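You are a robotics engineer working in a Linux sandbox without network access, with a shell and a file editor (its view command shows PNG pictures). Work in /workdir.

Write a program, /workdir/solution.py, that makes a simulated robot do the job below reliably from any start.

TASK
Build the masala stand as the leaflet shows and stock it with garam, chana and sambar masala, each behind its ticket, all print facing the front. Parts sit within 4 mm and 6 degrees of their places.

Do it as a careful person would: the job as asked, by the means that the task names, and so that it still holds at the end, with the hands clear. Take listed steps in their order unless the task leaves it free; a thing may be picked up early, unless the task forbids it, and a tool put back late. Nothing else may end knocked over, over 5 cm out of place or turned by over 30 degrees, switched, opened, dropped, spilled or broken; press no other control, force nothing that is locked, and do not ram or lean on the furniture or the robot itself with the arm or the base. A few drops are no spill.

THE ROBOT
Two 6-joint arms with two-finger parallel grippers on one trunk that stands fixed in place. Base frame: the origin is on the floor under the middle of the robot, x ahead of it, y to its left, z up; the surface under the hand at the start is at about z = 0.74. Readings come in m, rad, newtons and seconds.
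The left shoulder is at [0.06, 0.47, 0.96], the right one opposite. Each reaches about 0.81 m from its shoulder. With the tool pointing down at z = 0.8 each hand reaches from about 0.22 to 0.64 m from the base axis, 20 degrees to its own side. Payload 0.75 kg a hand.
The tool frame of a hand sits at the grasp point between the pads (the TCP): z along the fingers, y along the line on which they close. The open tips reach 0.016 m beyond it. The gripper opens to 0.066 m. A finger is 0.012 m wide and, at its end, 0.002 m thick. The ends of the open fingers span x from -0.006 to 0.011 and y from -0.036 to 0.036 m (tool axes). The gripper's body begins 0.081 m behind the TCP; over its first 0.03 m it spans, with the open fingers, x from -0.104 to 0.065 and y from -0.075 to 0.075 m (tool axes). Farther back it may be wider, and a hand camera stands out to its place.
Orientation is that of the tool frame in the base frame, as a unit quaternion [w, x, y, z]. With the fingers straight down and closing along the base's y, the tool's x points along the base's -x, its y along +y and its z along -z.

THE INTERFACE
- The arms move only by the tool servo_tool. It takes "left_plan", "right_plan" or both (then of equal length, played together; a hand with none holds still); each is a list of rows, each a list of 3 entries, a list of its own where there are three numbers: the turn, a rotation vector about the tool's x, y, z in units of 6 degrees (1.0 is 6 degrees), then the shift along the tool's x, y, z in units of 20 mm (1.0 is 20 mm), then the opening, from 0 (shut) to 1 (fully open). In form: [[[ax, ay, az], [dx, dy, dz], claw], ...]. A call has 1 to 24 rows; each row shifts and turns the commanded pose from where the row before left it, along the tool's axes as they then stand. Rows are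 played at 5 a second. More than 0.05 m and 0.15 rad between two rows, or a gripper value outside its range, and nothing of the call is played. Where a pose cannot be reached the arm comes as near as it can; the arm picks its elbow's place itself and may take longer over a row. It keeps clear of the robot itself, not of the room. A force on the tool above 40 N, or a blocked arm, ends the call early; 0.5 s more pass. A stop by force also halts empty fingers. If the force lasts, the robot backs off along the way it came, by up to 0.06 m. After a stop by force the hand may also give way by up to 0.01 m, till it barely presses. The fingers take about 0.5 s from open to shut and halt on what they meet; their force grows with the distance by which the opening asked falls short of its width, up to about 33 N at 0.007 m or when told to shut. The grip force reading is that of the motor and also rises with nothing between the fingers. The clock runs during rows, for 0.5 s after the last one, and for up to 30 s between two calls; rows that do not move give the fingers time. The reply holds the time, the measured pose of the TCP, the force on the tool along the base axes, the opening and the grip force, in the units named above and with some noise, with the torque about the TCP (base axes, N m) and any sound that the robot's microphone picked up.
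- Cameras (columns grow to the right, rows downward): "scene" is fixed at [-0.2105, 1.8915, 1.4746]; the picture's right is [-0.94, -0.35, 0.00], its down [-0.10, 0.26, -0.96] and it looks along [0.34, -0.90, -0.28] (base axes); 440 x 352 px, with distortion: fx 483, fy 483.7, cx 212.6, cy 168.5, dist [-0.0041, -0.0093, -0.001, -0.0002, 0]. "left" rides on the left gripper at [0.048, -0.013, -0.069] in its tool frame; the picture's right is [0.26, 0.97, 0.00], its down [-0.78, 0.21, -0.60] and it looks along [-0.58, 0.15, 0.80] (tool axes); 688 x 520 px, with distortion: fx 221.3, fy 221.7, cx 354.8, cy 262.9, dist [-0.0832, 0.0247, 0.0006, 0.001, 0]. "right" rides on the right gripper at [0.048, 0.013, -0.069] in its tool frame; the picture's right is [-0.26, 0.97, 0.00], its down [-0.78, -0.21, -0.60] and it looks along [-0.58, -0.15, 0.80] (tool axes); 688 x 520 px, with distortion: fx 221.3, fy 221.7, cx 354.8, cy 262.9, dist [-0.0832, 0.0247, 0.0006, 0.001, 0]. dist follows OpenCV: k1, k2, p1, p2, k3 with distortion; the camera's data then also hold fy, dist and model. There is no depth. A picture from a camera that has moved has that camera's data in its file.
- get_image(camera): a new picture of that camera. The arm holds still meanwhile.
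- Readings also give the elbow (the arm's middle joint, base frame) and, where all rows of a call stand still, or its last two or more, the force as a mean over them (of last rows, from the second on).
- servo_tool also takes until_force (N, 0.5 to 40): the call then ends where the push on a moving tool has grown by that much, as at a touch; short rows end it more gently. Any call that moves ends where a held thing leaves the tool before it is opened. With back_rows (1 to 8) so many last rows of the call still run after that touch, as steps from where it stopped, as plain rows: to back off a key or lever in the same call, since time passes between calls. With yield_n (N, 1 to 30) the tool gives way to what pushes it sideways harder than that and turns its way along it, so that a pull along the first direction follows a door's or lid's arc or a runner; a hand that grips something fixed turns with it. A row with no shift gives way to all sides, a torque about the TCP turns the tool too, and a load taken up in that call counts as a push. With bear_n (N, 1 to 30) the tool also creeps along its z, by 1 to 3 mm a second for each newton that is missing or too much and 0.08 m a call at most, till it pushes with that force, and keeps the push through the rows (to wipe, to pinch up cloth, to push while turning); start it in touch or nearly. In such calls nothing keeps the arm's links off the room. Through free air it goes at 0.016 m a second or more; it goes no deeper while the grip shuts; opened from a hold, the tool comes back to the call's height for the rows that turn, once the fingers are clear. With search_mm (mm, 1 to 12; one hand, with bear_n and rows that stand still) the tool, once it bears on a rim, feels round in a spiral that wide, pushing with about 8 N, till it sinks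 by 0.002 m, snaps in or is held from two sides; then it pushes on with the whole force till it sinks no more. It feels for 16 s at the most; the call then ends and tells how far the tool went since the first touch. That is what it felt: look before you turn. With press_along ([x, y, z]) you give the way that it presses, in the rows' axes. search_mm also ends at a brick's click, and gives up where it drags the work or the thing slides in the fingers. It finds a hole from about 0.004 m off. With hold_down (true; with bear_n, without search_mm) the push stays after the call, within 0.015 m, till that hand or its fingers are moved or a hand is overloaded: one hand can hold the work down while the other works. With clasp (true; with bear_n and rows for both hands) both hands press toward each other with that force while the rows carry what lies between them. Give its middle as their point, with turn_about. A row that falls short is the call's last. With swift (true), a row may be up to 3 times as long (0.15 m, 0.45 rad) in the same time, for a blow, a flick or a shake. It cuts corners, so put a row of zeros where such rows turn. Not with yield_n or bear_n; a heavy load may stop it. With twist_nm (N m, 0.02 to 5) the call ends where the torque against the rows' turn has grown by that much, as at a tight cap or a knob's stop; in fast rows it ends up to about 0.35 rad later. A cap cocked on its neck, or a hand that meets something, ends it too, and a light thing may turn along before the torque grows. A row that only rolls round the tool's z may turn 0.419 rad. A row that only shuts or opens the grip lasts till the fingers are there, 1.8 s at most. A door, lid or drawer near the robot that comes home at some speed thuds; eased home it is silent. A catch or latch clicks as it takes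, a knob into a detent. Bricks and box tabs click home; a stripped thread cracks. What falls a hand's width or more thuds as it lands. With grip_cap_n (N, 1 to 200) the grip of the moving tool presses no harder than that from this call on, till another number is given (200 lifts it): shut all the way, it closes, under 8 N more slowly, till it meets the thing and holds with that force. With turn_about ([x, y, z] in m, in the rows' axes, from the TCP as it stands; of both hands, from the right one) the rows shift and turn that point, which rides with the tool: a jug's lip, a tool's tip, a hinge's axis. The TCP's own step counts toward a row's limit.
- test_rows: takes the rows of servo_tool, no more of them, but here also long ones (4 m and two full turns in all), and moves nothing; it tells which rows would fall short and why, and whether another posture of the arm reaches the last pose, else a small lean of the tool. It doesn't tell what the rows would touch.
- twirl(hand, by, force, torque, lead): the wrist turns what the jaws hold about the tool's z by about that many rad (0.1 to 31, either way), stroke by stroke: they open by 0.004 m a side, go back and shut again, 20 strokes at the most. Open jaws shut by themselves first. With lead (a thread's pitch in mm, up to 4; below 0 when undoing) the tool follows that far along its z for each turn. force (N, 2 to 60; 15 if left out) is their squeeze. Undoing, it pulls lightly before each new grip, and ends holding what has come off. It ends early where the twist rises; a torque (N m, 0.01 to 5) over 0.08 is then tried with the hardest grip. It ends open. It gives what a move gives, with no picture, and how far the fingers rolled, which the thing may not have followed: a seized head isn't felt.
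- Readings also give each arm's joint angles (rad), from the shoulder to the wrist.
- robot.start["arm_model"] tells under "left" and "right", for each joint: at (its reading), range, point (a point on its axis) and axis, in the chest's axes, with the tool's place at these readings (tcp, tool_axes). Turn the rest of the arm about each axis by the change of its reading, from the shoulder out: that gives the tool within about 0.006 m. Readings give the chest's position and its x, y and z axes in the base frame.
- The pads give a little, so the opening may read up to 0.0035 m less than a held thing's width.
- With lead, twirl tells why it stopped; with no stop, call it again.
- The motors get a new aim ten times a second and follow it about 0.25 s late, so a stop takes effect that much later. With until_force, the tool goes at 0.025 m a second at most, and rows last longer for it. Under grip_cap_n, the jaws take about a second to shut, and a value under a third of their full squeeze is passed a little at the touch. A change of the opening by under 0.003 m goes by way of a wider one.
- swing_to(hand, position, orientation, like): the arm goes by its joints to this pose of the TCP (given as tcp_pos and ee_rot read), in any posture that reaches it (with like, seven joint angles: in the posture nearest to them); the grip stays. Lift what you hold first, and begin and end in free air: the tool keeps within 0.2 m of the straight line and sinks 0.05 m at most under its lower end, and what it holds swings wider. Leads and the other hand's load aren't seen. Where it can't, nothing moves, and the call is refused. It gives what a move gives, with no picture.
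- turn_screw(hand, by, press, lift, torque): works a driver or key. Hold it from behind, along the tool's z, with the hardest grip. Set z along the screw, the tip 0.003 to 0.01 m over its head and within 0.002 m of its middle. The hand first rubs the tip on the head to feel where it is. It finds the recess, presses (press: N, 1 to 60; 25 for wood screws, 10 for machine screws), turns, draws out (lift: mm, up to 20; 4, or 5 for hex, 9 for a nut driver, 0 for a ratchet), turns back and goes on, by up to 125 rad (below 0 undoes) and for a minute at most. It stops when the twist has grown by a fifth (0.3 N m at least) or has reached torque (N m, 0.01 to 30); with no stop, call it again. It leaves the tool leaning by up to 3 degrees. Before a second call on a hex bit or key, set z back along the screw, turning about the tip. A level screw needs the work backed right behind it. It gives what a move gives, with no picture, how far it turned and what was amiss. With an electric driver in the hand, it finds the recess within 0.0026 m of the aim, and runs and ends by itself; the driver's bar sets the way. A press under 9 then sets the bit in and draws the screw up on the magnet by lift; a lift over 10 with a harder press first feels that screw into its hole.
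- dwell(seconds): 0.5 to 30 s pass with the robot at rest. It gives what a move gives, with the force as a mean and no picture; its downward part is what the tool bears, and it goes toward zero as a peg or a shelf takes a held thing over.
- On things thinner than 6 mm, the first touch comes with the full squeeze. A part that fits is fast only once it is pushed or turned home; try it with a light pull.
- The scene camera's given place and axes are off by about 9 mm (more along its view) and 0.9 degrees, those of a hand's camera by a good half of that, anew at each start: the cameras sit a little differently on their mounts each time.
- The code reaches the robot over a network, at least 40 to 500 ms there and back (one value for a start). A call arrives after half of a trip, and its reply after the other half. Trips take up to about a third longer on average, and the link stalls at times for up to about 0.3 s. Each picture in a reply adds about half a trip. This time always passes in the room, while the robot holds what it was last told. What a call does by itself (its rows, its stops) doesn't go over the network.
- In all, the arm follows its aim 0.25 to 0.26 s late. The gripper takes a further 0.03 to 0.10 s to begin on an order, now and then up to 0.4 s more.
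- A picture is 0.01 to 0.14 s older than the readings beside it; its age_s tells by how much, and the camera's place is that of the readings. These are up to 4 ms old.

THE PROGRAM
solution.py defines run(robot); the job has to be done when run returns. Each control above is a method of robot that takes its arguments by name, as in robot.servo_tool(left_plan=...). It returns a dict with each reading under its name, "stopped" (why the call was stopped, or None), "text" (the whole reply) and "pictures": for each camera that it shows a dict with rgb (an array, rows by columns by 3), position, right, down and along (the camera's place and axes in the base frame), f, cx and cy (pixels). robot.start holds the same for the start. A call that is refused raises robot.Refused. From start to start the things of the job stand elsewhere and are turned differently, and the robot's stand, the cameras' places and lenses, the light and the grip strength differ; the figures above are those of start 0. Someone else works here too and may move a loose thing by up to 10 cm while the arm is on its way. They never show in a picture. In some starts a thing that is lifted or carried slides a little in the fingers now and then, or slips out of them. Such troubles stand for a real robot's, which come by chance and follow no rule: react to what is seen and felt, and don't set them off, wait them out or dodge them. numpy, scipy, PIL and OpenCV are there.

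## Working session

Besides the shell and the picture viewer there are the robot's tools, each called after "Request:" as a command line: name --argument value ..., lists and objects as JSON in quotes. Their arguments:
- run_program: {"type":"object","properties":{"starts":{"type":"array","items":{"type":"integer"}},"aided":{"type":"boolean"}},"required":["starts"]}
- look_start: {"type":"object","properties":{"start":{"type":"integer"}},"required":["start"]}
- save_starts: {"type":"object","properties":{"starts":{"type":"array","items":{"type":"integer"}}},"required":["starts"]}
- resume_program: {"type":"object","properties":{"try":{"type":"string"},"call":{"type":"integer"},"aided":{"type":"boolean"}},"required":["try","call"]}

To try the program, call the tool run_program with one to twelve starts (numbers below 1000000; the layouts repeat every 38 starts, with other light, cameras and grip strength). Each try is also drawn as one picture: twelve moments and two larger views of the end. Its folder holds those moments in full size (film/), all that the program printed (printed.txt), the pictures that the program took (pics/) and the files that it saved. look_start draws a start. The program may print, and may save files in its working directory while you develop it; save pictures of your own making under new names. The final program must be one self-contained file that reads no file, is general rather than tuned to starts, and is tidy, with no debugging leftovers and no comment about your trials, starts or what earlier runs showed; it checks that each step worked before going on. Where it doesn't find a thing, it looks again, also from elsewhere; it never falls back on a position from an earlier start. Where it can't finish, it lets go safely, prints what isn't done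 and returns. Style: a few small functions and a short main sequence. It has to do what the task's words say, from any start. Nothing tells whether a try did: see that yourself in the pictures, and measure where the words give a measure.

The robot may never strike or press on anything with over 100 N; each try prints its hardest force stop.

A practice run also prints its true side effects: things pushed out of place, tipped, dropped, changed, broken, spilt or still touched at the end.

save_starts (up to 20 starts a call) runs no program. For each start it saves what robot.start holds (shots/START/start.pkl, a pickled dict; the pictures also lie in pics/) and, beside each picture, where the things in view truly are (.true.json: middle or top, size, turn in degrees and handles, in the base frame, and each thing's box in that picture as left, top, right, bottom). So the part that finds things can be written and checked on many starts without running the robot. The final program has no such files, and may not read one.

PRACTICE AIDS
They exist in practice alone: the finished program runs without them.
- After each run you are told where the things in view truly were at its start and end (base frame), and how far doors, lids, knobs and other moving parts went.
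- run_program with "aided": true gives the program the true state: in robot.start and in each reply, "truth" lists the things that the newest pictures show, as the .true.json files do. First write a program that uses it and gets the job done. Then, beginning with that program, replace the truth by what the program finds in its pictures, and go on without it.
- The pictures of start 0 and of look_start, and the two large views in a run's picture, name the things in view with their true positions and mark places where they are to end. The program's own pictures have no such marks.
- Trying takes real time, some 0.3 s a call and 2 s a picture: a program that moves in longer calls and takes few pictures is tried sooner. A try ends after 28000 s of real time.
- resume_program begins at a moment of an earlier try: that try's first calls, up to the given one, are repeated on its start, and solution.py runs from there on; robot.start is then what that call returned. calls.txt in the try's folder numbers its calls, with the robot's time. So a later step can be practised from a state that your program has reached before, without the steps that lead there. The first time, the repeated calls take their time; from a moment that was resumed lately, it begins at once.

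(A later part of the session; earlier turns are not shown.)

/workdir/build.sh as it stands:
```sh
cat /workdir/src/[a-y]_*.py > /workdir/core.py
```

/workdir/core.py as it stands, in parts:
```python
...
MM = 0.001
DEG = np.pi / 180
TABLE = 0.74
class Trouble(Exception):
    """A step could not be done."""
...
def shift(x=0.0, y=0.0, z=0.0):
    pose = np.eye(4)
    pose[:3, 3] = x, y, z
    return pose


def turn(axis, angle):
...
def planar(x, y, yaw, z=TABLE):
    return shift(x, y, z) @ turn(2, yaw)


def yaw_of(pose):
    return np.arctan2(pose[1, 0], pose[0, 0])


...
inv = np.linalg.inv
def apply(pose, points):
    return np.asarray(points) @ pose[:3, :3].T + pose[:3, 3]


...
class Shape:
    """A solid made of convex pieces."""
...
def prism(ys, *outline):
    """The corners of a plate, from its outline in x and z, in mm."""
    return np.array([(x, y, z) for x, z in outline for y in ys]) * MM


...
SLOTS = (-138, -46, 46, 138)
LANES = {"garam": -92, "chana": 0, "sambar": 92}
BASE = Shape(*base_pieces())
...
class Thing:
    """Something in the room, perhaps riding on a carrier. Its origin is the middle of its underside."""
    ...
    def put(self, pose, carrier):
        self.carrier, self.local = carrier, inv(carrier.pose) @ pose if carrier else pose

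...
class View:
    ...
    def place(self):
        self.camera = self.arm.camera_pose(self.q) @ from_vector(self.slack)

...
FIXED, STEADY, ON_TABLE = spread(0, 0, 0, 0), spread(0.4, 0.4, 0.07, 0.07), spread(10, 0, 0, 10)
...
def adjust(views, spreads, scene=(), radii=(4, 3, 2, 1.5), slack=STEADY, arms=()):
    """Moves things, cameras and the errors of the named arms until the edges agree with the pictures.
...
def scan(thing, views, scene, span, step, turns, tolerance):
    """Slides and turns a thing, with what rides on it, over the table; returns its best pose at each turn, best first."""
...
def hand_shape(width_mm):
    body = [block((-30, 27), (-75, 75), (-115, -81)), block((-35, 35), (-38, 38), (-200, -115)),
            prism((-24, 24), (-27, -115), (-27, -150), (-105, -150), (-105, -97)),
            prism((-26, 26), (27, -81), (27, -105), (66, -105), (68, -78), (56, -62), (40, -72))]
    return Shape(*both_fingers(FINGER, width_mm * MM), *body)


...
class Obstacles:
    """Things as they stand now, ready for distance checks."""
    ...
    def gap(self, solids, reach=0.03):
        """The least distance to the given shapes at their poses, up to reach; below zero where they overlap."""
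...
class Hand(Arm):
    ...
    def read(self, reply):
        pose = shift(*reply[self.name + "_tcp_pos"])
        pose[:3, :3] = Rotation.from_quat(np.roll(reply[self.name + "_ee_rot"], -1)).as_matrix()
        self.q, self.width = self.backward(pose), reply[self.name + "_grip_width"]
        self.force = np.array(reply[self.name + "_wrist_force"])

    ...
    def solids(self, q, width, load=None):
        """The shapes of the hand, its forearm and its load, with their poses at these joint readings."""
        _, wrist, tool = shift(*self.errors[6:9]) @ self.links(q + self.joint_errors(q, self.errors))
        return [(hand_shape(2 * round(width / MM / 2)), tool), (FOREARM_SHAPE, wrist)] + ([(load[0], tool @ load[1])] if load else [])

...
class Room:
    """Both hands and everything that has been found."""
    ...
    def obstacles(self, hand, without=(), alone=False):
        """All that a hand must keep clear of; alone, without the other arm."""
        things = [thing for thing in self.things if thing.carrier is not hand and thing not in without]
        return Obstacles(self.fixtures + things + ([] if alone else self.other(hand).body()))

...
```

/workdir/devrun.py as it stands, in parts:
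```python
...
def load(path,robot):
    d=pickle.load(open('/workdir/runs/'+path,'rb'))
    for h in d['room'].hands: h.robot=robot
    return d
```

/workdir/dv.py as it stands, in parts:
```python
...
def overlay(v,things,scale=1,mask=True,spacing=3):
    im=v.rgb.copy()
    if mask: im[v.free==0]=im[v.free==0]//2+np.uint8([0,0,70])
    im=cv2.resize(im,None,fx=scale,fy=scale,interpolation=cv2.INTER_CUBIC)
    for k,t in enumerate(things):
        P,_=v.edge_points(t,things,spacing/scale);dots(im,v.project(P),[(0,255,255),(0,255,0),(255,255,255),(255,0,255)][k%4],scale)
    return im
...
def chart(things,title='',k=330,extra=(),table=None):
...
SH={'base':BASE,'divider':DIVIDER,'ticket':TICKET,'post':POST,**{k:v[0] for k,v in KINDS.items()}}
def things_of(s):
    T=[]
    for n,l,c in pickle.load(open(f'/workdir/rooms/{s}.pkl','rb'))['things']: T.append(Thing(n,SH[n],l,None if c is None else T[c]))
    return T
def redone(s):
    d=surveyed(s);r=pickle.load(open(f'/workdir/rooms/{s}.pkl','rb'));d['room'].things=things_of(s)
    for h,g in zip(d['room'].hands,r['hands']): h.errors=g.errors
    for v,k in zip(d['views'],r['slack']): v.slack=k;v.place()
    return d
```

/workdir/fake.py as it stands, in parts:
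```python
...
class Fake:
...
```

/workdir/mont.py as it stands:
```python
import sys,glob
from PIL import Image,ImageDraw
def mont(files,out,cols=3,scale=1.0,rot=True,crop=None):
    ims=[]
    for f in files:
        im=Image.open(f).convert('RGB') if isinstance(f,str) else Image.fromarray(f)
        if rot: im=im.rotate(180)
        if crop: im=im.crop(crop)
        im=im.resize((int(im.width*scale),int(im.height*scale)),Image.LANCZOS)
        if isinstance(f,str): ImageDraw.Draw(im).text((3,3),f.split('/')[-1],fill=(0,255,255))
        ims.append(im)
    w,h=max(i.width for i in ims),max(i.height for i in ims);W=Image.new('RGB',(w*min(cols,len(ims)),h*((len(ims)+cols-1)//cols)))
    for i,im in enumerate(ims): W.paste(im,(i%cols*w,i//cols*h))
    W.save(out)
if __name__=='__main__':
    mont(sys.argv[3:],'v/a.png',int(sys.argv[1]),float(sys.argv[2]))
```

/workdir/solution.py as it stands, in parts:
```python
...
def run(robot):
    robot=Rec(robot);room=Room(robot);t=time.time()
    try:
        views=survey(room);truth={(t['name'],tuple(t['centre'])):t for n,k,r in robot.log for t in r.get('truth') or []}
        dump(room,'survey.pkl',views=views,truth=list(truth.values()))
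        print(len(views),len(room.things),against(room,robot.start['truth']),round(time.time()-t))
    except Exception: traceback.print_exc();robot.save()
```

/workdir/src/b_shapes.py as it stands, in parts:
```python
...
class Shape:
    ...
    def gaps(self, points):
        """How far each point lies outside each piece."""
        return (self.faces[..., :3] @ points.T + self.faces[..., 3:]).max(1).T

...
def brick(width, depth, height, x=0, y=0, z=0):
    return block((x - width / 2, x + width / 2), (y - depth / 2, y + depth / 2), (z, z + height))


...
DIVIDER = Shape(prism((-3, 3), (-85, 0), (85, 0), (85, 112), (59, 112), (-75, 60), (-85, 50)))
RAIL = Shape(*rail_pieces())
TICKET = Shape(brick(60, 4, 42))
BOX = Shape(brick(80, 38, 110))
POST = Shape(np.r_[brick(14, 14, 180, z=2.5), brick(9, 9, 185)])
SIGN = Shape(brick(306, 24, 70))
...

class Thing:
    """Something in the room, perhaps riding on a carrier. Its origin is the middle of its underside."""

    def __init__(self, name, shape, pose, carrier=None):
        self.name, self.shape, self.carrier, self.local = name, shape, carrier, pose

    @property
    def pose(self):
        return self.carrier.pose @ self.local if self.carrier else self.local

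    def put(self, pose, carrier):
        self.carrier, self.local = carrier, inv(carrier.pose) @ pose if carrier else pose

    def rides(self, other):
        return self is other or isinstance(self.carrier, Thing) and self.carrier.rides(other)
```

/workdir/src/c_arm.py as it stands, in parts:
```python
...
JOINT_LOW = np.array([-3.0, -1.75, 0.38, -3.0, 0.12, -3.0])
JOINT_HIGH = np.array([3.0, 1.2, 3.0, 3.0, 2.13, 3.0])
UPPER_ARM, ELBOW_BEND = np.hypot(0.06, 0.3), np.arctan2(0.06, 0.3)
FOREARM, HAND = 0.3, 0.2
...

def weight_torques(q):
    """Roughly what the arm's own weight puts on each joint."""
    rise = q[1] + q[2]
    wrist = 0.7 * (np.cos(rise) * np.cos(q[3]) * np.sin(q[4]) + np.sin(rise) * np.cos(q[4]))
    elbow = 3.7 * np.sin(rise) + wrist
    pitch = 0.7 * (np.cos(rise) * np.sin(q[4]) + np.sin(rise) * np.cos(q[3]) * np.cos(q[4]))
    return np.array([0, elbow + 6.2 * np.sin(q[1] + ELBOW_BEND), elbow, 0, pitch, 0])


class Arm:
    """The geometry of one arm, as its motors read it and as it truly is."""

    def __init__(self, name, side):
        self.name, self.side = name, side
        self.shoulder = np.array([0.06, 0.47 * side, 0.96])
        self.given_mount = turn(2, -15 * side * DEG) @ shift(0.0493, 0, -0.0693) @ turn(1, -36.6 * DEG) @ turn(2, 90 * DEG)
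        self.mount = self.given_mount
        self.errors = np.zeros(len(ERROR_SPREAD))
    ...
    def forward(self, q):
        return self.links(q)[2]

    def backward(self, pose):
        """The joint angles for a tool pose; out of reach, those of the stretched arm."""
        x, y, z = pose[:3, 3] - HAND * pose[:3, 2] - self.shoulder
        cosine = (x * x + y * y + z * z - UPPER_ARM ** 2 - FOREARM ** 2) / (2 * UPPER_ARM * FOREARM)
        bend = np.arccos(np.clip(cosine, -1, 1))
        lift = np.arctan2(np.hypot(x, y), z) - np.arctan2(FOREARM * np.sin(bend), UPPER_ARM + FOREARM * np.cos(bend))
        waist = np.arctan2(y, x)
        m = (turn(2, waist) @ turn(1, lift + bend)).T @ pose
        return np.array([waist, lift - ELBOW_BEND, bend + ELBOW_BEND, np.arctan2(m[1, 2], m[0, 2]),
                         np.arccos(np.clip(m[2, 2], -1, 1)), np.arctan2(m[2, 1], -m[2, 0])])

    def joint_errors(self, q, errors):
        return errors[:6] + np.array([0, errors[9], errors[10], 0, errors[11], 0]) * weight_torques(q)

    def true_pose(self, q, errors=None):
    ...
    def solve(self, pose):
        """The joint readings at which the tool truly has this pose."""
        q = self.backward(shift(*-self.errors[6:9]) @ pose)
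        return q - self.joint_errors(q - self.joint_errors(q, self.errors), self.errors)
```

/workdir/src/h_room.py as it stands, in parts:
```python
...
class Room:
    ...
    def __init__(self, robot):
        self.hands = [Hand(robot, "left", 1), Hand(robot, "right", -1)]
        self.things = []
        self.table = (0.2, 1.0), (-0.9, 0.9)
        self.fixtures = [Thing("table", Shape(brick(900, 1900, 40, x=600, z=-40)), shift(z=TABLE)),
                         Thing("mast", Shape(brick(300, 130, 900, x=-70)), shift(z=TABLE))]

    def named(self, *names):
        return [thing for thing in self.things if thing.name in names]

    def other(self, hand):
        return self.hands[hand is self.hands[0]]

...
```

View /workdir/v/a.png

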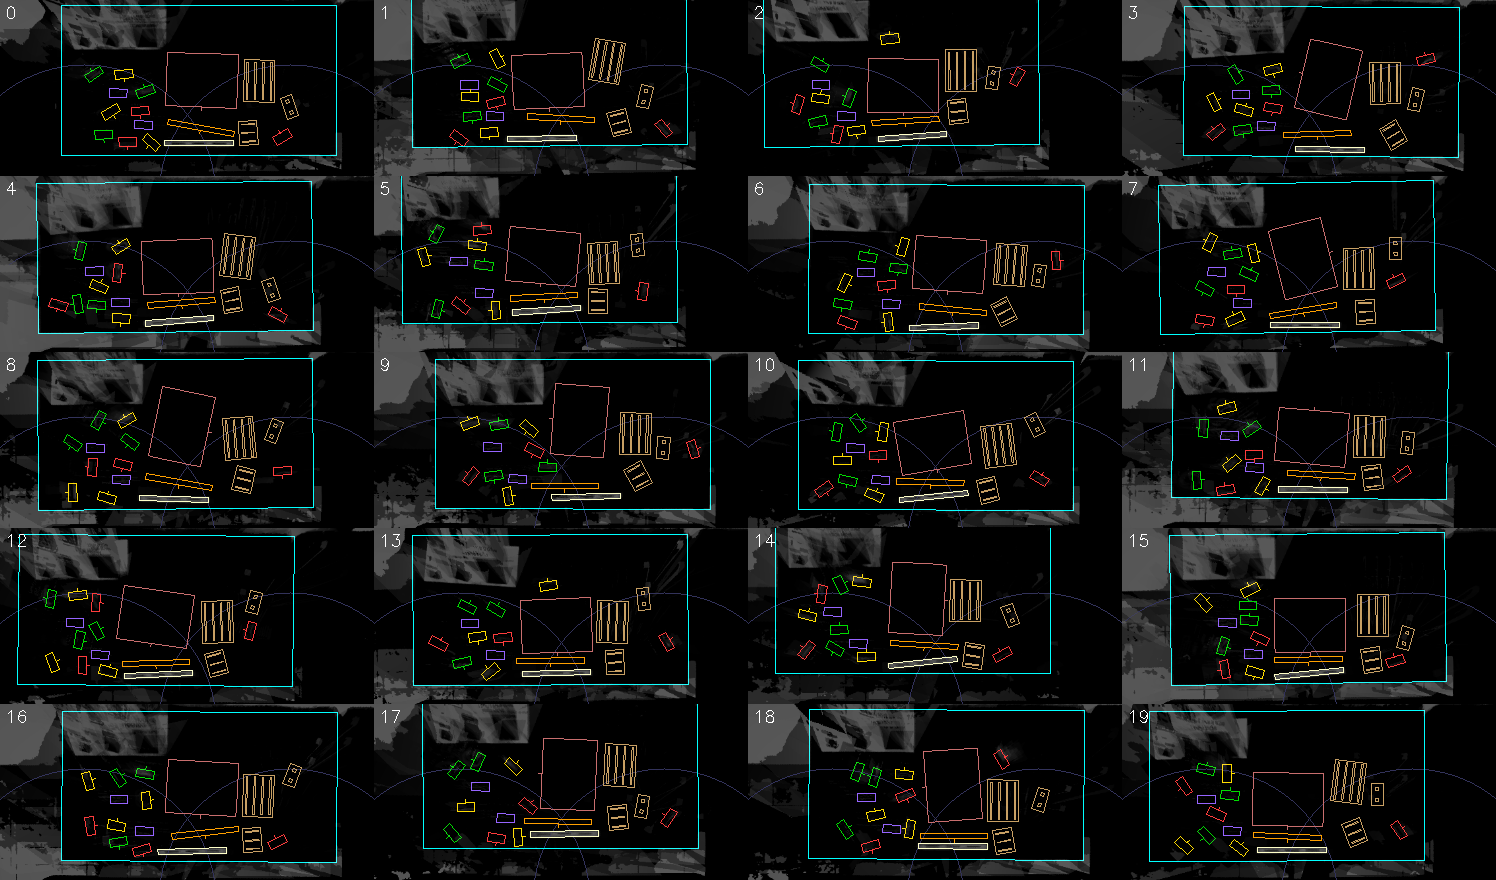

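View /workdir/v/b.png

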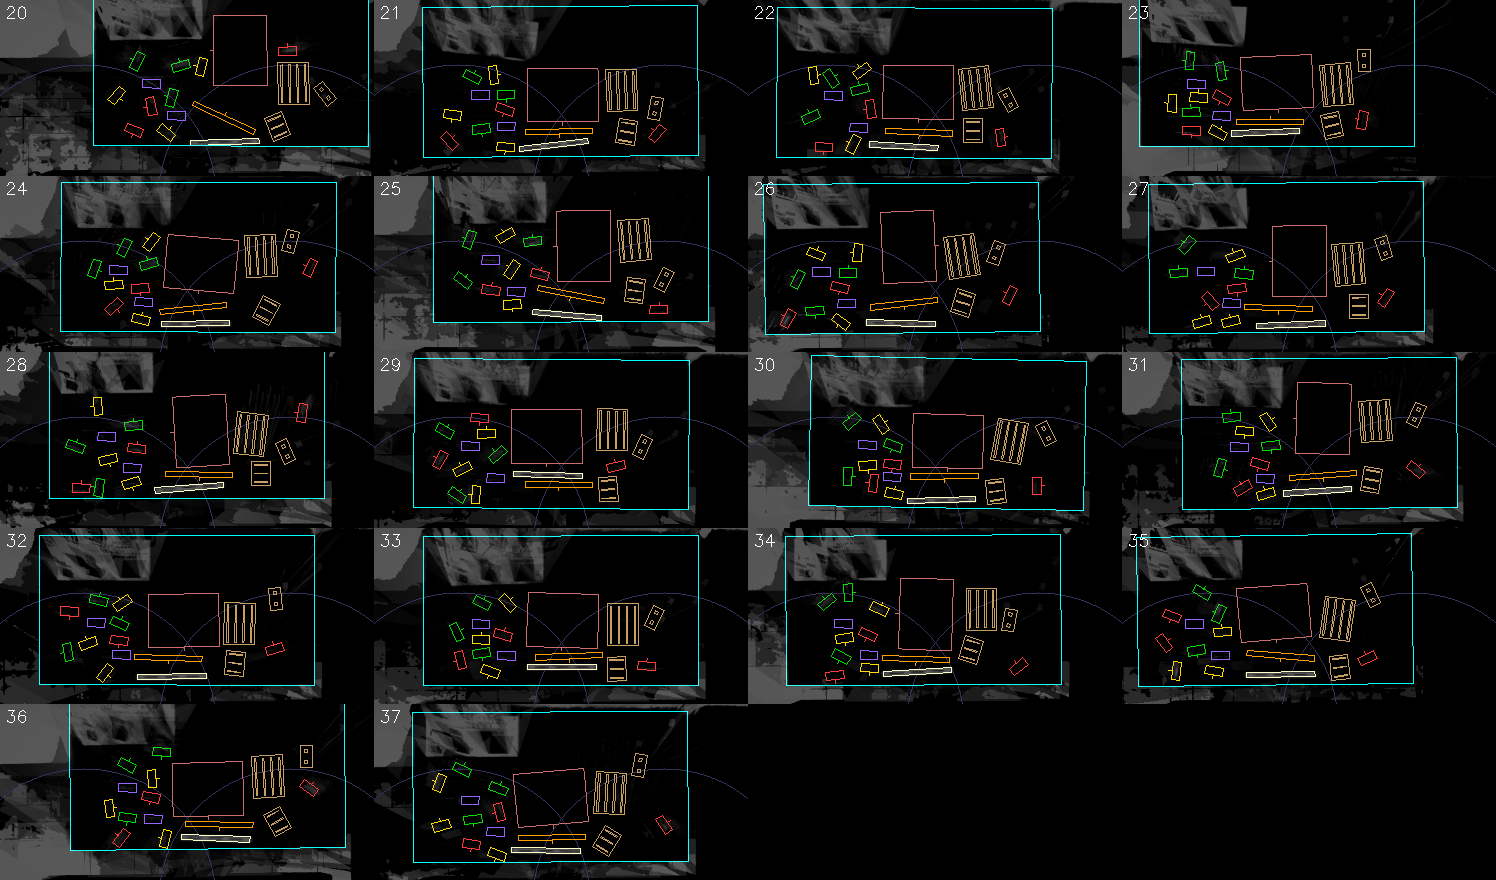

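```bash
cd /workdir
cat > t22.py <<'E'
from dv import *
TB=pickle.load(open('rooms/tables.pkl','rb'));ims=[]
d=redone(6);room,views=d['room'],d['views']
def leaf(w,h,lean): return Shape(prism((-w/2,w/2),(0,0),(h*np.sin(lean*DEG),h*np.cos(lean*DEG)),(h*np.sin(lean*DEG)+2,h*np.cos(lean*DEG)),(2,0)))
best=[]
for w in (400,420,440):
  for lean in (10,15,20,25,30):
    t=Thing('leaflet',leaf(w,297*w/420,lean),TB[6]@shift(.13,.37,0))
    t.local=scan(t,views[:7],room.things,.06,.004,np.arange(-9,10,3)*DEG,5)[0]
    sh=adjust(views[:7],{t:ON_TABLE},room.things,(6,4,3,2),FIXED)[t];best.append((sh,w,lean,t))
best.sort(key=lambda b:-b[0]);print([(round(b[0],2),b[1],b[2]) for b in best[:6]]);t=best[0][3];print((inv(TB[6])@t.pose)[:2,3]*1e3)
mont([overlay(v,[t],1,False) for v in (views[3],views[4])],'v/a.png',2,1)
E
python t22.py
```

```text
[(np.float64(0.72), 400, 25), (np.float64(0.67), 400, 20), (np.float64(0.63), 420, 20), (np.float64(0.61), 400, 30), (np.float64(0.6), 440, 20), (np.float64(0.56), 440, 15)]
[130.1 395.4]
```

View /workdir/v/a.png

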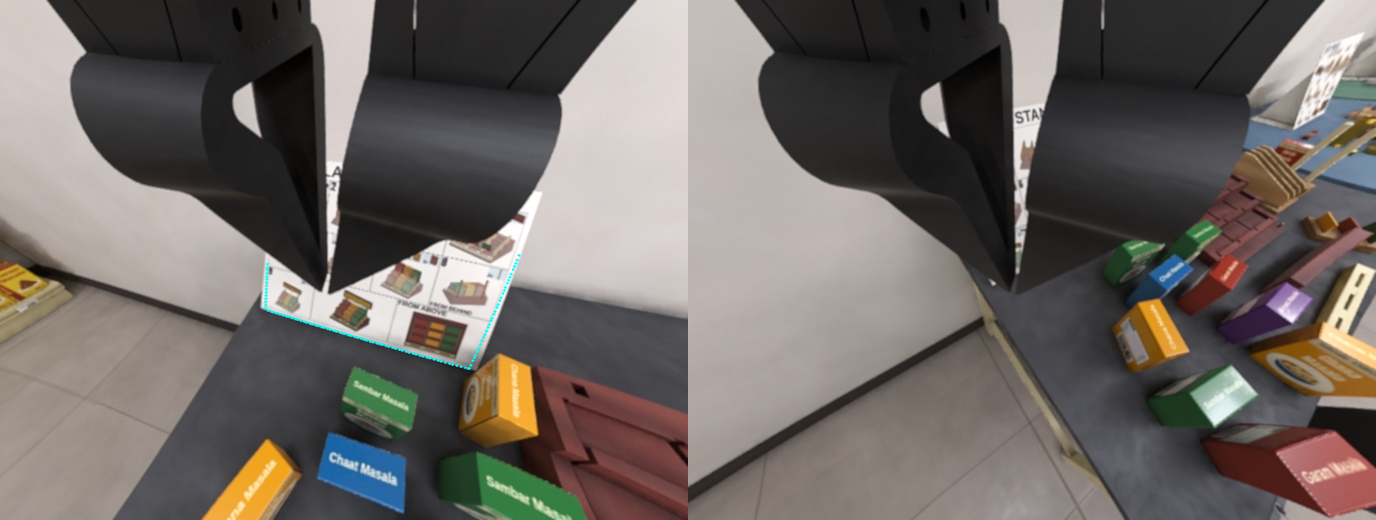

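```bash
cd /workdir && python - <<'E'
p='src/c_arm.py';s=open(p).read()
a=s.index('def weight_torques');b=s.index('class Arm')
s=s[:a]+'''def weight_torques(q):
    """Roughly what the arm's own weight puts on each joint."""
    q = q.T
    rise = q[1] + q[2]
    wrist = 0.7 * (np.cos(rise) * np.cos(q[3]) * np.sin(q[4]) + np.sin(rise) * np.cos(q[4]))
    elbow = 3.7 * np.sin(rise) + wrist
    pitch = 0.7 * (np.cos(rise) * np.sin(q[4]) + np.sin(rise) * np.cos(q[3]) * np.cos(q[4]))
    return np.array([0 * rise, elbow + 6.2 * np.sin(q[1] + ELBOW_BEND), elbow, 0 * rise, pitch, 0 * rise]).T


'''+s[b:]
a=s.index('    def backward');b=s.index('    def joint_errors')
s=s[:a]+'''    def backward(self, pose):
        """The joint angles for one or many tool poses; out of reach, those of the stretched arm."""
        x, y, z = (pose[..., :3, 3] - HAND * pose[..., :3, 2] - self.shoulder).T
        cosine = (x * x + y * y + z * z - UPPER_ARM ** 2 - FOREARM ** 2) / (2 * UPPER_ARM * FOREARM)
        bend = np.arccos(np.clip(cosine, -1, 1))
        lift = np.arctan2(np.hypot(x, y), z) - np.arctan2(FOREARM * np.sin(bend), UPPER_ARM + FOREARM * np.cos(bend))
        waist = np.arctan2(y, x)
        cw, sw, cf, sf = np.cos(waist), np.sin(waist), np.cos(lift + bend), np.sin(lift + bend)
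        forearm = np.array([[cw * cf, sw * cf, -sf], [-sw, cw, 0 * sw], [cw * sf, sw * sf, cf]])
        m = np.einsum("ik...,jk...->ij...", forearm, pose[..., :3, :3].T)
        return np.array([waist, lift - ELBOW_BEND, bend + ELBOW_BEND, np.arctan2(m[1, 2], m[0, 2]),
                         np.arccos(np.clip(m[2, 2], -1, 1)), np.arctan2(m[2, 1], -m[2, 0])]).T

'''+s[b:]
s=s.replace('''        return q - self.joint_errors(q - self.joint_errors(q, self.errors), self.errors)
''','''        return q - self.joint_errors(q - self.joint_errors(q, self.errors), self.errors)

    def strain(self, poses, spare=1.0):
        """How awkward each tool pose is for the arm; endless where the joints would have too little to spare."""
        q = self.solve(poses)
        room = np.minimum(q - JOINT_LOW, JOINT_HIGH - q) - spare * JOINT_SPARE
        return np.where(room > 0, np.exp(-np.abs(room) / 0.2), np.inf).sum(-1)
''')
s=s.replace('''UPPER_ARM, ELBOW_BEND =''','''JOINT_SPARE = np.array([0.1, 0.08, 0.2, 0.12, 0.1, 0.12])
UPPER_ARM, ELBOW_BEND =''')
open(p,'w').write(s)

p='src/b_shapes.py';s=open(p).read()
s=s.replace('''

class Thing:''','''TABLE_TOP = Shape(brick(680, 1250, 1, z=-1))
LEAFLET = Shape(prism((-210, 210), (0, 0), (111, 275), (150, 0)))


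class Thing:''')
open(p,'w').write(s)
E
cat > src/i_plan.py <<'E'
# ---------------------------------------------------------------- choosing grasps

PAD = shift(0.003, 0, 0.010)
BACK_OFF = shift(z=-0.05)
# Where on its broad face a part may be pinched (x and z in mm), and what speaks against that point.
PINCHES = {BOX: [(0, 95, 0), (-22, 95, 0.2), (22, 95, 0.2), (-25, 60, 0.6), (25, 60, 0.6), (-22, 15, 1), (22, 15, 1)],
           DIVIDER: [(62, 97, 0.1), (35, 86, 0), (5, 75, 0.6), (-35, 60, 1.2), (70, 50, 1.5), (-70, 30, 2), (0, 15, 1)],
           TICKET: [(0, 32, 0), (-16, 32, 0.6), (16, 32, 0.6), (-19, 12, 1), (19, 12, 1)],
           POST: [(0, 172, 0), (0, 140, 0.3), (0, 90, 0.8)],
           RAIL: [(0, 16, 0), (-20, 16, 0.8), (20, 16, 0.8), (0, 6, 1)],
           SIGN: [(0, 54, 0), (-20, 54, 1), (20, 54, 1), (0, 16, 1)]}
TILTS = (0, 10, 20, 28, 35, 40, 45, 52, 60, 75, 90, 110, 135, 160)
MEETINGS = np.array([planar(x, y, yaw * DEG, z) @ turn(1, lean * DEG) for x in (0.28, 0.38) for y in (-0.12, 0, 0.12)
                     for z in (1.08, 1.16) for yaw in range(0, 360, 30) for lean in (0, -30, 30)])
LEAN_COST = 2 * np.abs(MEETINGS[:, 2, 0])
HANDOVER_COST = 3


def thickness(shape):
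    return shape.high[1] - shape.low[1]


def pinch(x, z, tilt, flip):
    """The tool's pose on a part, with the pads at this point of its broad face."""
    return shift(x * MM, 0, z * MM) @ turn(1, (180 - tilt) * DEG) @ turn(2, flip * np.pi) @ inv(PAD)


def open_hand(shape, spare=0.024):
    return hand_shape(2 * round((thickness(shape) + spare) / MM / 2))


@functools.cache
def grasps_on(shape):
    """All tool poses at which the hand can hold a part, and what speaks against each."""
    part, found = Obstacles([Thing("part", shape, np.eye(4))]), []
    tilts = {sign * tilt for tilt in TILTS for sign in (1, -1)}
    for (x, z, cost), tilt, flip, quarter in itertools.product(PINCHES[shape], sorted(tilts), (0, 1), range(1 + (shape is POST))):
        pose = turn(2, quarter * np.pi / 2) @ pinch(x, z, tilt, flip)
        inside = shape.gaps(apply(pose @ PAD, [(0, 0.4 * thickness(shape), -0.03)])).min() < 0
        if part.gap([(open_hand(shape), pose)]) > 0.006:
            found.append((pose, cost + abs(tilt) / 90 + inside))
    return tuple(map(np.array, zip(*found)))


class Station:
    """A pose at which a part is taken up or set down, to be reached from so far above."""

    def __init__(self, room, thing, pose, rise, around=()):
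        self.shape, self.pose, self.rise = thing.shape, pose, rise
        self.obstacles = Obstacles(room.fixtures + [other for other in (*room.things, *around) if other is not thing])

    def strain(self, hand, grasps, spare=1.0):
        tools = self.pose @ grasps
        return hand.strain(np.array([tools, shift(z=self.rise) @ tools, tools @ BACK_OFF]), spare).max(0)

    def opening(self, grasp, least=0.003):
        """How wide the fingers can open here; 0 where the hand has no room."""
        tool = self.pose @ grasp
        for spare in (0.024, 0.012):
            if all(self.obstacles.gap([(open_hand(self.shape, spare), pose)], 0.01) > least for pose in (tool, tool @ BACK_OFF)):
                return thickness(self.shape) + spare
        return 0


def meeting(room, thing, holds):
    """The best pose in the air at which both hands can have the part in these grasps, or None."""
    middle = shift(*-np.mean([(grasp @ PAD)[:3, 3] for grasp in holds.values()], 0))
    poses = MEETINGS @ middle
    costs = LEAN_COST + sum(hand.strain(np.array([poses @ grasp, poses @ grasp @ BACK_OFF])).max(0) for hand, grasp in holds.items())
    around = Obstacles(room.fixtures + [other for other in room.things if other is not thing])
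    for k in np.argsort(costs)[:min(12, np.isfinite(costs).sum())]:
        left, right = (hand.solids(hand.solve(poses[k] @ holds[hand]), thickness(thing.shape) + 0.024) for hand in room.hands)
        if Obstacles([Thing("hand", *solid) for solid in left]).gap(right, 0.01) < 0.007:
            return None
        if around.gap([*left, *right, (thing.shape, poses[k])], 0.04) >= 0.04:
            return poses[k]


def handover_costs(room, grasps):
    """For each grasp of the left hand and each of the right one, what it costs to pass the part between them."""
    pads = (grasps @ PAD)[:, :3, 3]
    poses = MEETINGS[:, None] @ np.array([shift(*-pad) for pad in pads]) @ grasps
    left, right = (np.float32(hand.strain(poses, 1.5) + LEAN_COST[:, None] / 2) for hand in room.hands)
    costs = np.array([(row[:, None] + right).min(0) for row in left.T]) + HANDOVER_COST
    backs = (grasps @ shift(z=-0.09))[:, :3, 3]
    apart = lambda points: np.linalg.norm(points[:, None] - points, axis=2)
    return np.where((apart(pads) > 0.025) & (apart(backs) > 0.125), costs + 0.2 / (apart(backs) + 0.01), np.inf)


def plan(room, thing, source, targets, handovers=2):
    """The cheapest chain of grasps from a station, or from the hand that holds the part, to one of the targets.

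    Returns its cost, the chain as pairs of hand and grasp, and the target."""
    grasps, own = grasps_on(thing.shape)
    if not source:
        grasps, own = np.r_[grasps, [inv(thing.local)]], np.r_[own, 0]
    held = np.arange(len(grasps)) == (-1 if source else len(grasps) - 1)
    starts = np.array([source.strain(hand, grasps) + own / 2 if source else np.where(held & (thing.carrier is hand), 0, np.inf)
                       for hand in room.hands])
    ends = np.array([[target.strain(hand, grasps, np.where(held, 0.4, 1)[:, None]) + own for hand in room.hands] for target in targets])
    passes = handover_costs(room, grasps) + (own[:, None] + own) / 2 if handovers else None
    fits = functools.cache(lambda station, k: station.opening(grasps[k], 0.001 if held[k] else 0.003))
    while True:
        values = [ends.min(0)]
        for _ in range(handovers):
            values.append(np.array([(passes + values[-1][1]).min(1), (passes.T + values[-1][0]).min(1)]))
        totals = starts + values
        count, side, k = np.unravel_index(totals.argmin(), totals.shape)
        if np.isinf(totals.min()):
            return np.inf, [], None
        chain = [(side, k)]
        for value in values[:count][::-1]:
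            side, k = 1 - side, ((passes.T if side else passes)[k] + value[1 - side]).argmin()
            chain.append((side, k))
        best = ends[:, side, k].argmin()
        pairs = [dict(pair) for pair in zip(chain, chain[1:])]
        if not fits(targets[best], k):
            ends[best, :, k] = np.inf
        elif source and not fits(source, chain[0][1]):
            starts[:, chain[0][1]] = np.inf
        elif bad := next((pair for pair in pairs if meeting(room, thing, {room.hands[i]: grasps[pair[i]] for i in pair}) is None), None):
            passes[bad[0], bad[1]] = np.inf
        else:
            return totals.min(), [(room.hands[side], grasps[k]) for side, k in chain], targets[best]


E
sh build.sh; cat > t23.py <<'E'
from dv import *
from fake import Fake
room=Room(Fake());h=room.hands[0]
q=np.random.rand(3,5,6)*.5+.5;P=np.array([[h.forward(a) for a in b] for b in q]);print(np.abs(h.backward(P)-q).max(),np.abs(h.solve(P[0,0])-q[0,0]).max())
for n in ('garam','divider','ticket','post','rail','sign'):
    t=time.time();g,c=grasps_on(SH[n]);t1=time.time();H=handover_costs(room,g);print(n,len(g),round(t1-t,2),round(time.time()-t1,2),np.isfinite(H).mean())
E
python t23.py
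```

```text
2.4424906541753444e-15 1.6653345369377348e-15
garam 284 0.07 0.32 0.4296518547907161
divider 216 0.06 0.19 0.5133316186556928
ticket 270 0.05 0.26 0.23670781893004114
post 249 0.06 0.24 0.37486492153352363
rail 112 0.05 0.1 0.04783163265306122
sign 74 0.04 0.06 0.15047479912344777
```

```bash
cd /workdir && cat > src/j_stand.py <<'E'
# ---------------------------------------------------------------- the stand, and where it can be built

class Seat:
    """The place of one part on the base: its pose, how deep it goes in and from how high it is brought (mm)."""

    def __init__(self, name, shape, x, y, z, depth, rise, yaw=0):
        self.name, self.shape, self.depth, self.rise = name, shape, depth * MM, rise * MM
        self.local = planar(x * MM, y * MM, yaw * DEG, z * MM)
        self.part = None

    def poses(self, base):
        """The poses that fill this seat equally well."""
        ways = {RAIL: 2, POST: 4}.get(self.shape, 1)
        return [base.pose @ self.local @ turn(2, 2 * np.pi * k / ways) for k in range(ways)]

    def wrists(self):
        """Where, seen from the base, a wrist may be that holds the part over this seat."""
        x, z, _ = PINCHES[self.shape][0]
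        tilt = 20 if self.shape is RAIL else 38
        tools = [turn(2, quarter * np.pi / 2 * (self.shape is POST)) @ pinch(x, z, sign * tilt, 0) for sign in (1, -1) for quarter in (0, 1)]
        return (shift(z=self.rise) @ self.local @ np.array(tools) @ shift(z=-HAND))[:, :3, 3]


def leaflet_steps():
    """The seats of each step, in the leaflet's order."""
    return [[Seat("divider", DIVIDER, x, 1, 10, 70, 85, 90) for x in SLOTS],
            [Seat("rail", RAIL, 0, -106, 16, 12, 35)],
            [Seat(name + " ticket", TICKET, x, -106, 22, 14, 30) for name, x in LANES.items()],
            *[[Seat(name, BOX, x, y, z, 8, 70) for name, x in LANES.items()] for y, z in ((-53.5, 22), (4.5, 47), (62, 72))],
            [Seat("post", POST, x, 105, 55, 25, 45) for x in (-115, 115)],
            [Seat("sign", SIGN, 0, 105, 225, 15, 35)]]


def farthest(room, seat, places):
    """How far the nearer arm must stretch to fill a seat, with the base at each of these places (x, y, yaw)."""
    wrists = seat.wrists()
    flat = (places[:, 0] + 1j * places[:, 1])[:, None] + np.exp(1j * places[:, 2:]) * (wrists[:, 0] + 1j * wrists[:, 1])
    return np.min([np.hypot(np.abs(flat - complex(*hand.shoulder[:2])), wrists[:, 2] + TABLE - hand.shoulder[2]) for hand in room.hands], (0, 2))


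def place_of(pose):
    return np.r_[pose[:2, 3], yaw_of(pose)]


# Walls of the base that can be pinched: x, y and z of their tops, their thickness (mm), and the way they run.
WALLS = [(x, y, z, width, 0) for x in (-112, -70, -22, 22, 70, 112) for y, z, width in ((-83, 30, 14), (-24.5, 55, 13), (33.5, 80, 13))]
WALLS += [(x, 103, 80, 38, 0) for x in (-85, -22, 22, 85)]
WALLS += [(x, y, z, 18.6, 90) for x in (-150.7, 150.7) for y, z in ((-58, 30), (2, 55), (62, 80))]
MOVABLE = {"sign": 0.003, "rail": 0.003, **dict.fromkeys(LANES, 0.012)}
EASY_REACH = 0.555


def dragged(place, grip, moves, steps=12):
    """The places that the base passes through as its grip point is drawn along each of the moves."""
    point, yaw = complex(*place[:2]) + np.exp(1j * place[2]) * grip, np.full(len(moves), place[2])
    places = []
    for k in range(1, steps + 1):
        yaw = yaw + (np.conj(np.exp(1j * yaw) * grip) * moves / steps).imag / (0.2 ** 2 + abs(grip) ** 2)
        middle = point + moves * k / steps - np.exp(1j * yaw) * grip
        places.append(np.c_[middle.real, middle.imag, yaw])
    return np.array(places)


def base_gap(places, thing):
    """How near the base comes to a thing on the table, at each of these places."""
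    low, high = thing.shape.low, thing.shape.high
    xs, ys = (np.linspace(low[k], high[k], int((high[k] - low[k]) / 0.02) + 2) for k in (0, 1))
    outline = apply(thing.pose, [(x, y, 0) for x in xs for y in ys if x in xs[[0, -1]] or y in ys[[0, -1]]])
    local = np.complex64(outline[:, 0] + 1j * outline[:, 1] - (places[..., :1] + 1j * places[..., 1:2])) * np.exp(-1j * places[..., 2:])
    return np.maximum(np.abs(local.real) - BASE.high[0], np.abs(local.imag) - BASE.high[1]).min(-1)


def rate_pulls(room, seats, wall, movable):
    """Rates straight pulls at one wall: for each, the stretch that is left plus its drawbacks, its move and its way."""
    here = place_of(room.base.pose)
    moves = np.array([complex(x, y) for x in np.arange(-0.33, 0.01, 0.01) for y in np.arange(-0.1, 0.101, 0.01)])
    ways = dragged(here, complex(*wall[:2]) * MM, moves)
    stretch = np.max([farthest(room, seat, ways[-1]) for seat in seats], 0)
    front = ways[-1, :, 0] - np.abs(np.c_[np.cos(ways[-1, :, 2]), np.sin(ways[-1, :, 2])]) @ BASE.high[:2]
    keep = (front > room.table.pose[0, 3] + TABLE_TOP.low[0]) & (stretch < max(farthest(room, seat, here[None])[0] for seat in seats) + 1e-6)
    moves, ways, costs = moves[keep], ways[:, keep], np.maximum(stretch[keep], EASY_REACH) + 0.05 * stretch[keep] + 0.01 * np.abs(moves[keep])
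    for thing in room.things:
        now = base_gap(here, thing)
        if thing is not room.base and not thing.carrier and now < 0.2:
            gaps = base_gap(ways, thing).min(0)
            crowding = np.where(gaps < min(0.006, now - 0.002), np.inf, 0.4 * (min(0.025, now) - gaps).clip(0))
            costs += np.minimum(crowding, movable.get(thing.name, np.inf))
    return costs, moves, ways


def wall_grasps(wall):
    x, y, z, _, yaw = wall
    seat = planar(x * MM, y * MM, yaw * DEG, z * MM)
    return np.array([seat @ pinch(0, abs(tilt) / 14 - 2, tilt, flip) for tilt in (-38, -28, -15, 0, 15, 28, 38) for flip in (0, 1)])


def choose_pull(room, seats):
    """The pull that best brings the base within reach: hand, wall, grasp, the base's way and what is in that way."""
    options = []
    for wall in WALLS:
        costs, _, ways = rate_pulls(room, seats, wall, MOVABLE)
        grasps = wall_grasps(wall)
        for k in np.argsort(costs)[:min(40, np.isfinite(costs).sum())]:
            poses = np.array([room.base.pose, shift(z=0.05) @ room.base.pose, planar(*ways[5, k]), planar(*ways[-1, k])])
            for hand in room.hands:
                strain = hand.strain(poses[:, None] @ grasps).max(0)
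                options += [(costs[k] + 0.002 * strain[j], hand, wall, grasps[j], ways[:, k]) for j in np.flatnonzero(np.isfinite(strain))]
    for _, hand, wall, grasp, way in sorted(options, key=lambda option: option[0])[:300]:
        loose = [thing for thing in room.named(*MOVABLE) if base_gap(way, thing).min() < min(0.008, base_gap(place_of(room.base.pose), thing) - 0.002)]
        around = room.obstacles(hand, [room.base, *loose], alone=True)
        shape = hand_shape(2 * round(wall[3] / 2) + 20)
        if Obstacles([room.base]).gap([(shape, shift(z=0.004) @ room.base.pose @ grasp)]) > 0 and \
                all(around.gap([(shape, pose @ grasp)]) > 0.008 for pose in [room.base.pose] + [planar(*place) for place in way]):
            return hand, wall, grasp, way, loose
    raise Trouble("the base cannot be pulled within reach")


def parking(room, thing, way, goals):
    """Free spots on the table, off the base's way, from which a part can be taken on to its goals; best first."""
    low, high = thing.shape.low, thing.shape.high
    spots = np.array([planar(x, y, yaw * DEG) for x in np.arange(0.24, 0.7, 0.02) for y in np.arange(-0.8, 0.8, 0.015) for yaw in range(0, 180, 15)])
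    outline = np.array([(x, y, 0, 1) for x in np.linspace(low[0], high[0], int(high[0] / 0.015) + 2) for y in (low[1], high[1])]).T
    points = np.swapaxes(spots @ outline, 1, 2)
    gaps = 0.01 + (TABLE_TOP.high[:2] - np.abs(points @ inv(room.table.pose).T)[..., :2]).min((1, 2))
    others = [(other.shape, other.pose) for other in room.things if other is not thing and not other.carrier]
    for shape, pose in others + [(BASE, planar(*place)) for place in way[::-3]]:
        local = (points @ inv(pose).T)[..., :2]
        gaps = np.minimum(gaps, np.maximum(local - shape.high[:2], shape.low[:2] - local).max(2).min(1))
        spots, points, gaps = (values[gaps > 0.015] for values in (spots, points, gaps))
    best = np.argsort(-gaps.clip(0, 0.06) + 0.02 * np.abs(spots[:, 0, 3] - 0.42))[:600]
    spots, gaps = np.r_[spots[best], spots[best] @ turn(2, np.pi)], np.tile(gaps[best], 2)
    grasps, own = grasps_on(thing.shape)
    grasps = grasps[own < 0.8]
    here = Station(room, thing, thing.pose, 0.05)
    there, onward = [], []
    for hand in room.hands:
        strain = hand.strain(spots[:, None] @ grasps)
        there.append((strain + here.strain(hand, grasps)).min(1))
        onward.append((strain + np.min([goal.strain(hand, grasps) for goal in goals], 0)).min(1))
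    costs = np.min(there, 0).clip(0, 8) + np.min(onward, 0).clip(0, 6) - 80 * gaps.clip(0, 0.06)
    return spots[np.argsort(costs)]


E
python - <<'E'
p='/workdir/src/h_room.py';s=open(p).read()
s=s.replace('''        self.table = (0.2, 1.0), (-0.9, 0.9)
''','''        self.base = self.table = None
''')
open(p,'w').write(s)
E
sh build.sh; cat >> dv.py <<'E'
def planroom(s):
    from fake import Fake
    room=Room(Fake(s));room.things=things_of(s);room.base=room.things[0];r=pickle.load(open(f'/workdir/rooms/{s}.pkl','rb'))
    for h,g in zip(room.hands,r['hands']): h.errors,h.mount,h.white=g.errors,g.mount,g.white
    furnish(room,s);return room
def furnish(room,s):
    room.base=room.things[0];room.table=Thing('table',TABLE_TOP,pickle.load(open('/workdir/rooms/tables.pkl','rb'))[s]);room.things.append(Thing('leaflet',LEAFLET,room.table.pose@shift(.13,.395,0)))
    for t,n in zip(sorted(room.named('ticket'),key=lambda t:t.pose[0,3]),('sambar','garam','chana')): t.name=n+' ticket'
E
cat > t24.py <<'E'
from dv import *
import sys
ims=[]
for s in map(int,sys.argv[2:]):
    room=planroom(s);steps=leaflet_steps();seats=sum(steps,[]);t0=time.time();F=lambda:max(farthest(room,x,place_of(room.base.pose)[None])[0] for x in seats)
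    msg=f'{s}: {F():.3f}';extra=[]
    for n in range(3):
        try: hand,wall,grasp,way,loose=choose_pull(room,seats)
        except Trouble as e: msg+=' NO PULL';break
        f=F();old=room.base.pose;room.base.local=planar(*way[-1])
        if f-F()<.008: room.base.local=old;break
        msg+=f' -> {F():.3f} {hand.name[0]} {wall[:2]} {[t.name for t in loose]}'
        for t in loose:
            seat=next(x for x in seats if x.name==t.name);room.base.local=planar(*way[-1]);goals=[Station(room,t,p,seat.rise) for p in seat.poses(room.base)];room.base.local=old
            spots=parking(room,t,way,goals);extra.append(Thing(t.name,t.shape,t.pose))
            c,chain,tg=plan(room,t,Station(room,t,t.pose,.04),[Station(room,t,p,.04) for p in spots[:20]])
            msg+=f' park{len(spots)}:'+(''.join(h.name[0] for h,g in chain) or 'FAIL')
            if tg: t.local=tg.pose
        room.base.local=planar(*way[-1]);extra.append(Thing('base',BASE,old))
        if F()<EASY_REACH+.015: break
    ims.append(chart(room.things,s,k=220,extra=extra+[room.table]));msg+=f' ({time.time()-t0:.0f}s) |';t0=time.time()
    for step in steps:
        for seat in sorted(step,key=lambda x:-farthest(room,x,place_of(room.base.pose)[None])[0]):
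            opts=[(*plan(room,t,Station(room,t,t.pose,.04),[Station(room,t,p,seat.rise) for p in seat.poses(room.base)]),t) for t in room.named(seat.name) if t.carrier is not room.base]
            c,chain,tg,t=min(opts,key=lambda o:o[0])
            if not chain: msg+=f' [{seat.name} {t.pose[:2,3]*1e3}]'
            else: msg+=' '+''.join(h.name[0] for h,g in chain)
            t.put(seat.poses(room.base)[0],room.base)
        msg+=','
    print(msg,f'({time.time()-t0:.0f}s)',flush=True)
mont(ims,sys.argv[1],4,1,False)
E
export OMP_NUM_THREADS=1; timeout 550 python t24.py v/a.png 0 2 9 20
```

```text
0: 0.730 -> 0.569 r (22, -24.5) ['sign', 'rail', 'chana'] park994:r park286:l park1200:l (3s) | r rl r r, [rail [520. 535.]], r r r, l l l, l l lr, r lr lr, r r, r, (7s)
2: 0.691 -> 0.562 l (-22, -83) ['sign', 'rail', 'chana'] park380:l park228:r park1200:l (2s) | r rl rl rl, [rail [ 340. -290.]], r r rl, l l l, l l l, l [chana [775.2 207. ]] rl, r rl, l, (7s)
9: 0.738 -> 0.553 r (150.7, 2) ['sign', 'rail', 'sambar'] park364:r park198:l park1200:r (2s) | rlr r r r, [rail [420. 505.]], rl r r, r l l, r l r, lr [chana [604.3 146.3]] lr, r r, r, (8s)
20: 0.815 -> 0.556 r (150.7, 62) ['sign', 'rail'] park720:r park412:r (2s) | r r r r, [rail [ 560. -725.]], r r r, lr r lr, lr lr lr, [garam [ 719.8 -454.2]] [chana [647.6 -62. ]] [sambar [653.   30.1]], r r, r, (9s)
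```

```bash
cd /workdir && python - <<'E'
p='src/j_stand.py';s=open(p).read()
s=s.replace('''    def wrists(self):''','''    def stations(self, room, thing):
        return [Station(room, thing, pose, self.rise) for pose in self.poses(room.base)]

    def wrists(self):''')
open(p,'w').write(s)
p='src/i_plan.py';s=open(p).read()
s=s.replace('''        tool = self.pose @ grasp
''','''        tool = shift(z=0.009 * (self.shape is RAIL and self.pose[2, 3] > TABLE + 0.01)) @ self.pose @ grasp
''')
open(p,'w').write(s)
E
sh build.sh; export OMP_NUM_THREADS=1; (python t24.py v/a.png $(seq 0 19) > /tmp/a.txt 2>&1 & python t24.py v/b.png $(seq 20 37) > /tmp/b.txt 2>&1; wait); cat /tmp/a.txt /tmp/b.txt | sed "s/'sign', 'rail'/SR/; s/ park[0-9]*:/ /g; s/ ([0-9]*s)//g"
```

```text
0: 0.730 -> 0.569 r (22, -24.5) [SR, 'chana'] r l l | r rl r r, l, r r r, l l l, l l lr, r lr lr, r r, r,
1: 0.730 -> 0.597 l (-22, -24.5) [SR] l r | r r r rl, r, r r r, l l l, l l l, lrl [chana [511.6 415.8]] rl, r rl, lrl,
2: 0.691 -> 0.562 l (-22, -83) [SR, 'chana'] l r l | r rl rl rl, [rail [ 340. -290.]], r r rl, l l l, l l l, l [chana [775.2 207. ]] rl, r rl, l,
3: 0.685 -> 0.547 r (150.7, 2) [SR] r l | r r r r, l, r r r, r lr l, lr lr lr, [garam [ 682.2 -530. ]] lr lr, r r, r,
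4: 0.702 -> 0.564 l (-22, -83) [SR] l r | r r rl rl, r, r r r, l l l, l l l, lr lrl rl, r rl, l,
5: 0.743 -> 0.591 l (-22, -83) [SR] l r | r r rl rl, r, r r r, l l l, l l rl, lr lrl [garam [705.6 360.3]], r rl, l,
6: 0.692 -> 0.554 r (22, -83) [SR] r l | r r rl r, l, r r r, l l l, l l l, rl lr lr, r r, r,
7: 0.675 -> 0.553 r (-150.7, 2) [SR] l r | rl r r r, r, r r r, l l l, l l l, l l rl, rl r, l,
8: 0.792 -> 0.558 l (-70, 33.5) [SR] l r | r r r r, r, r r r, l l r, l l l, l l l, rl r, l,
9: 0.738 -> 0.553 r (150.7, 2) [SR, 'sambar'] r l r | rlr r r r, l, rl r r, r l l, r l r, lr [chana [604.3 146.3]] lr, r r, r,
10: 0.695 -> 0.572 r (112, -24.5) [SR] r l | r r rl r, l, r r r, l l l, l l l, r lrl lr, r r, r,
11: 0.715 -> 0.595 l (70, 33.5) [SR, 'chana'] r l l -> 0.584 r (-150.7, 62) [] | r rl r rl, l, r rl rl, r l l, l l l, [chana [697.1 375.2]] [garam [485.  252.4]] l, r r, r,
12: 0.698 -> 0.548 l (-22, -24.5) [SR, 'chana'] l r l | r rl rl rl, r, r r l, l l l, l l l, l lrl rl, r rl, l,
13: 0.685 -> 0.556 l (-22, -83) [SR, 'garam'] l r l | r r rl rl, r, r r r, l l l, l l l, l [chana [689.3  59.5]] rl, r rl, l,
14: 0.759 -> 0.567 l (-150.7, 62) [SR] l r | rl rl r r, [rail [ 480. -440.]], l r r, l l l, l l l, l [chana [706.4 334.4]] rl, rl r, l,
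15: 0.699 -> 0.567 r (22, 33.5) [SR] r l | r r rl r, l, r r r, l l l, l l lr, r lrl lr, r r, r,
16: 0.712 -> 0.556 r (22, -83) [SR] r r | r r rl r, r, r r r, l l l, l l l, r l [sambar [634.  192.5]], r r, r,
17: 0.754 -> 0.599 r (150.7, 2) [SR] r l | rlr rlr rl rl, [rail [520. 595.]], [garam ticket [ 436.6 -257.2]] rl rl, l l l, r l l, lr [chana [669.2 219.4]] l, r r, r,
18: 0.718 -> 0.554 r (150.7, 2) [SR] r l | rlr r r r, l, r r r, l l l, lr lr lr, rlr [chana [630.7 141.9]] lr, r r, r,
19: 0.671 -> 0.558 l (-22, 33.5) [SR] l r | r r rl rl, r, r r r, l l l, l l l, l l rl, r rl, l,
20: 0.815 -> 0.556 r (150.7, 62) [SR] r r | r r r r, r, r r r, lr r lr, lr lr lr, [garam [ 719.8 -454.2]] [chana [647.6 -62. ]] [sambar [653.   30.1]], r r, r,
21: 0.705 -> 0.574 r (70, -24.5) [SR] r l | r r rl r, l, r r r, l l l, l l l, r l lr, r r, r,
22: 0.689 -> 0.559 l (-22, -24.5) [SR] l r | r r r rl, r, r r r, l l l, l l l, l lrl rl, r rl, l,
23: 0.701 -> 0.570 l (22, -24.5) [SR] l lr | r rl rl rl, [rail [ 560. -380.]], r l l, l l l, l l l, lr l rl, r rl, l,
24: 0.694 -> 0.561 r (-22, -24.5) [SR] r l | r r r r, l, r r r, l l l, r l lr, l lrl lr, r r, r,
25: 0.746 -> 0.582 r (150.7, 2) [SR] r l -> 0.565 r (22, 103) [] | rlr r r r, [rail [560. 550.]], rlr r r, r lr l, lr lr lr, rlr lr [sambar [654.7 130.2]], r r, r,
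26: 0.728 -> 0.509 l (-112, 33.5) [SR] l l | rl rl r r, l, l rl r, l l l, l l l, l l rl, rl rl, l,
27: 0.733 -> 0.562 r (85, 103) [SR] l r | rlr rl rl rl, [rail [ 620. -455.]], rl rl rl, l l l, l l l, rl l l, r r, l,
28: 0.731 -> 0.586 r (150.7, 2) [SR] r l | rlr rl r r, l, rl rl rl, l l l, r l l, lr lr lr, r r, r,
29: 0.720 -> 0.559 l (-22, -83) [SR] l r | r r r rl, r, r rlr r, l l l, l l r, l l [garam [652.9 371.8]], r rl, l,
30: 0.700 -> 0.565 r (22, -24.5) [SR] r l | r rl r r, l, r r r, l l l, r l l, [garam [441.8 195.9]] l lr, r r, r,
31: 0.764 -> 0.550 r (150.7, 2) [SR] r l | rlr r r r, l, r r r, r l l, lr lr l, lr lr lr, r r, r,
32: 0.710 -> 0.558 l (-22, -24.5) [SR] l r | r r r rl, r, r r r, l l l, l l l, l lrl rl, r rl, l,
33: 0.709 -> 0.571 l (-70, -24.5) [SR] l r | r r r rl, r, r r r, l l l, l l l, l l rl, r rl, l,
34: 0.720 -> 0.568 r (150.7, 62) [SR] l l | rlr rl rl rl, l, rl rl rl, l l l, l l l, r [chana [315.6 299. ]] l, r r, l,
35: 0.687 -> 0.548 l (22, -24.5) [SR] l r | r rl rl rl, rlr, r l l, l l l, l l l, l l rl, r rl, l,
36: 0.711 -> 0.600 r (-22, -24.5) [SR] r r | r r r r, r, r r r, r l lr, l lr [sambar [674.3 275.8]], l lr [sambar [734.2 117.2]], r r, r,
37: 0.679 -> 0.559 l (-22, -83) [SR] l r | r r r rl, r, r r r, l l l, l l l, l l rl, r rl, l,
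```

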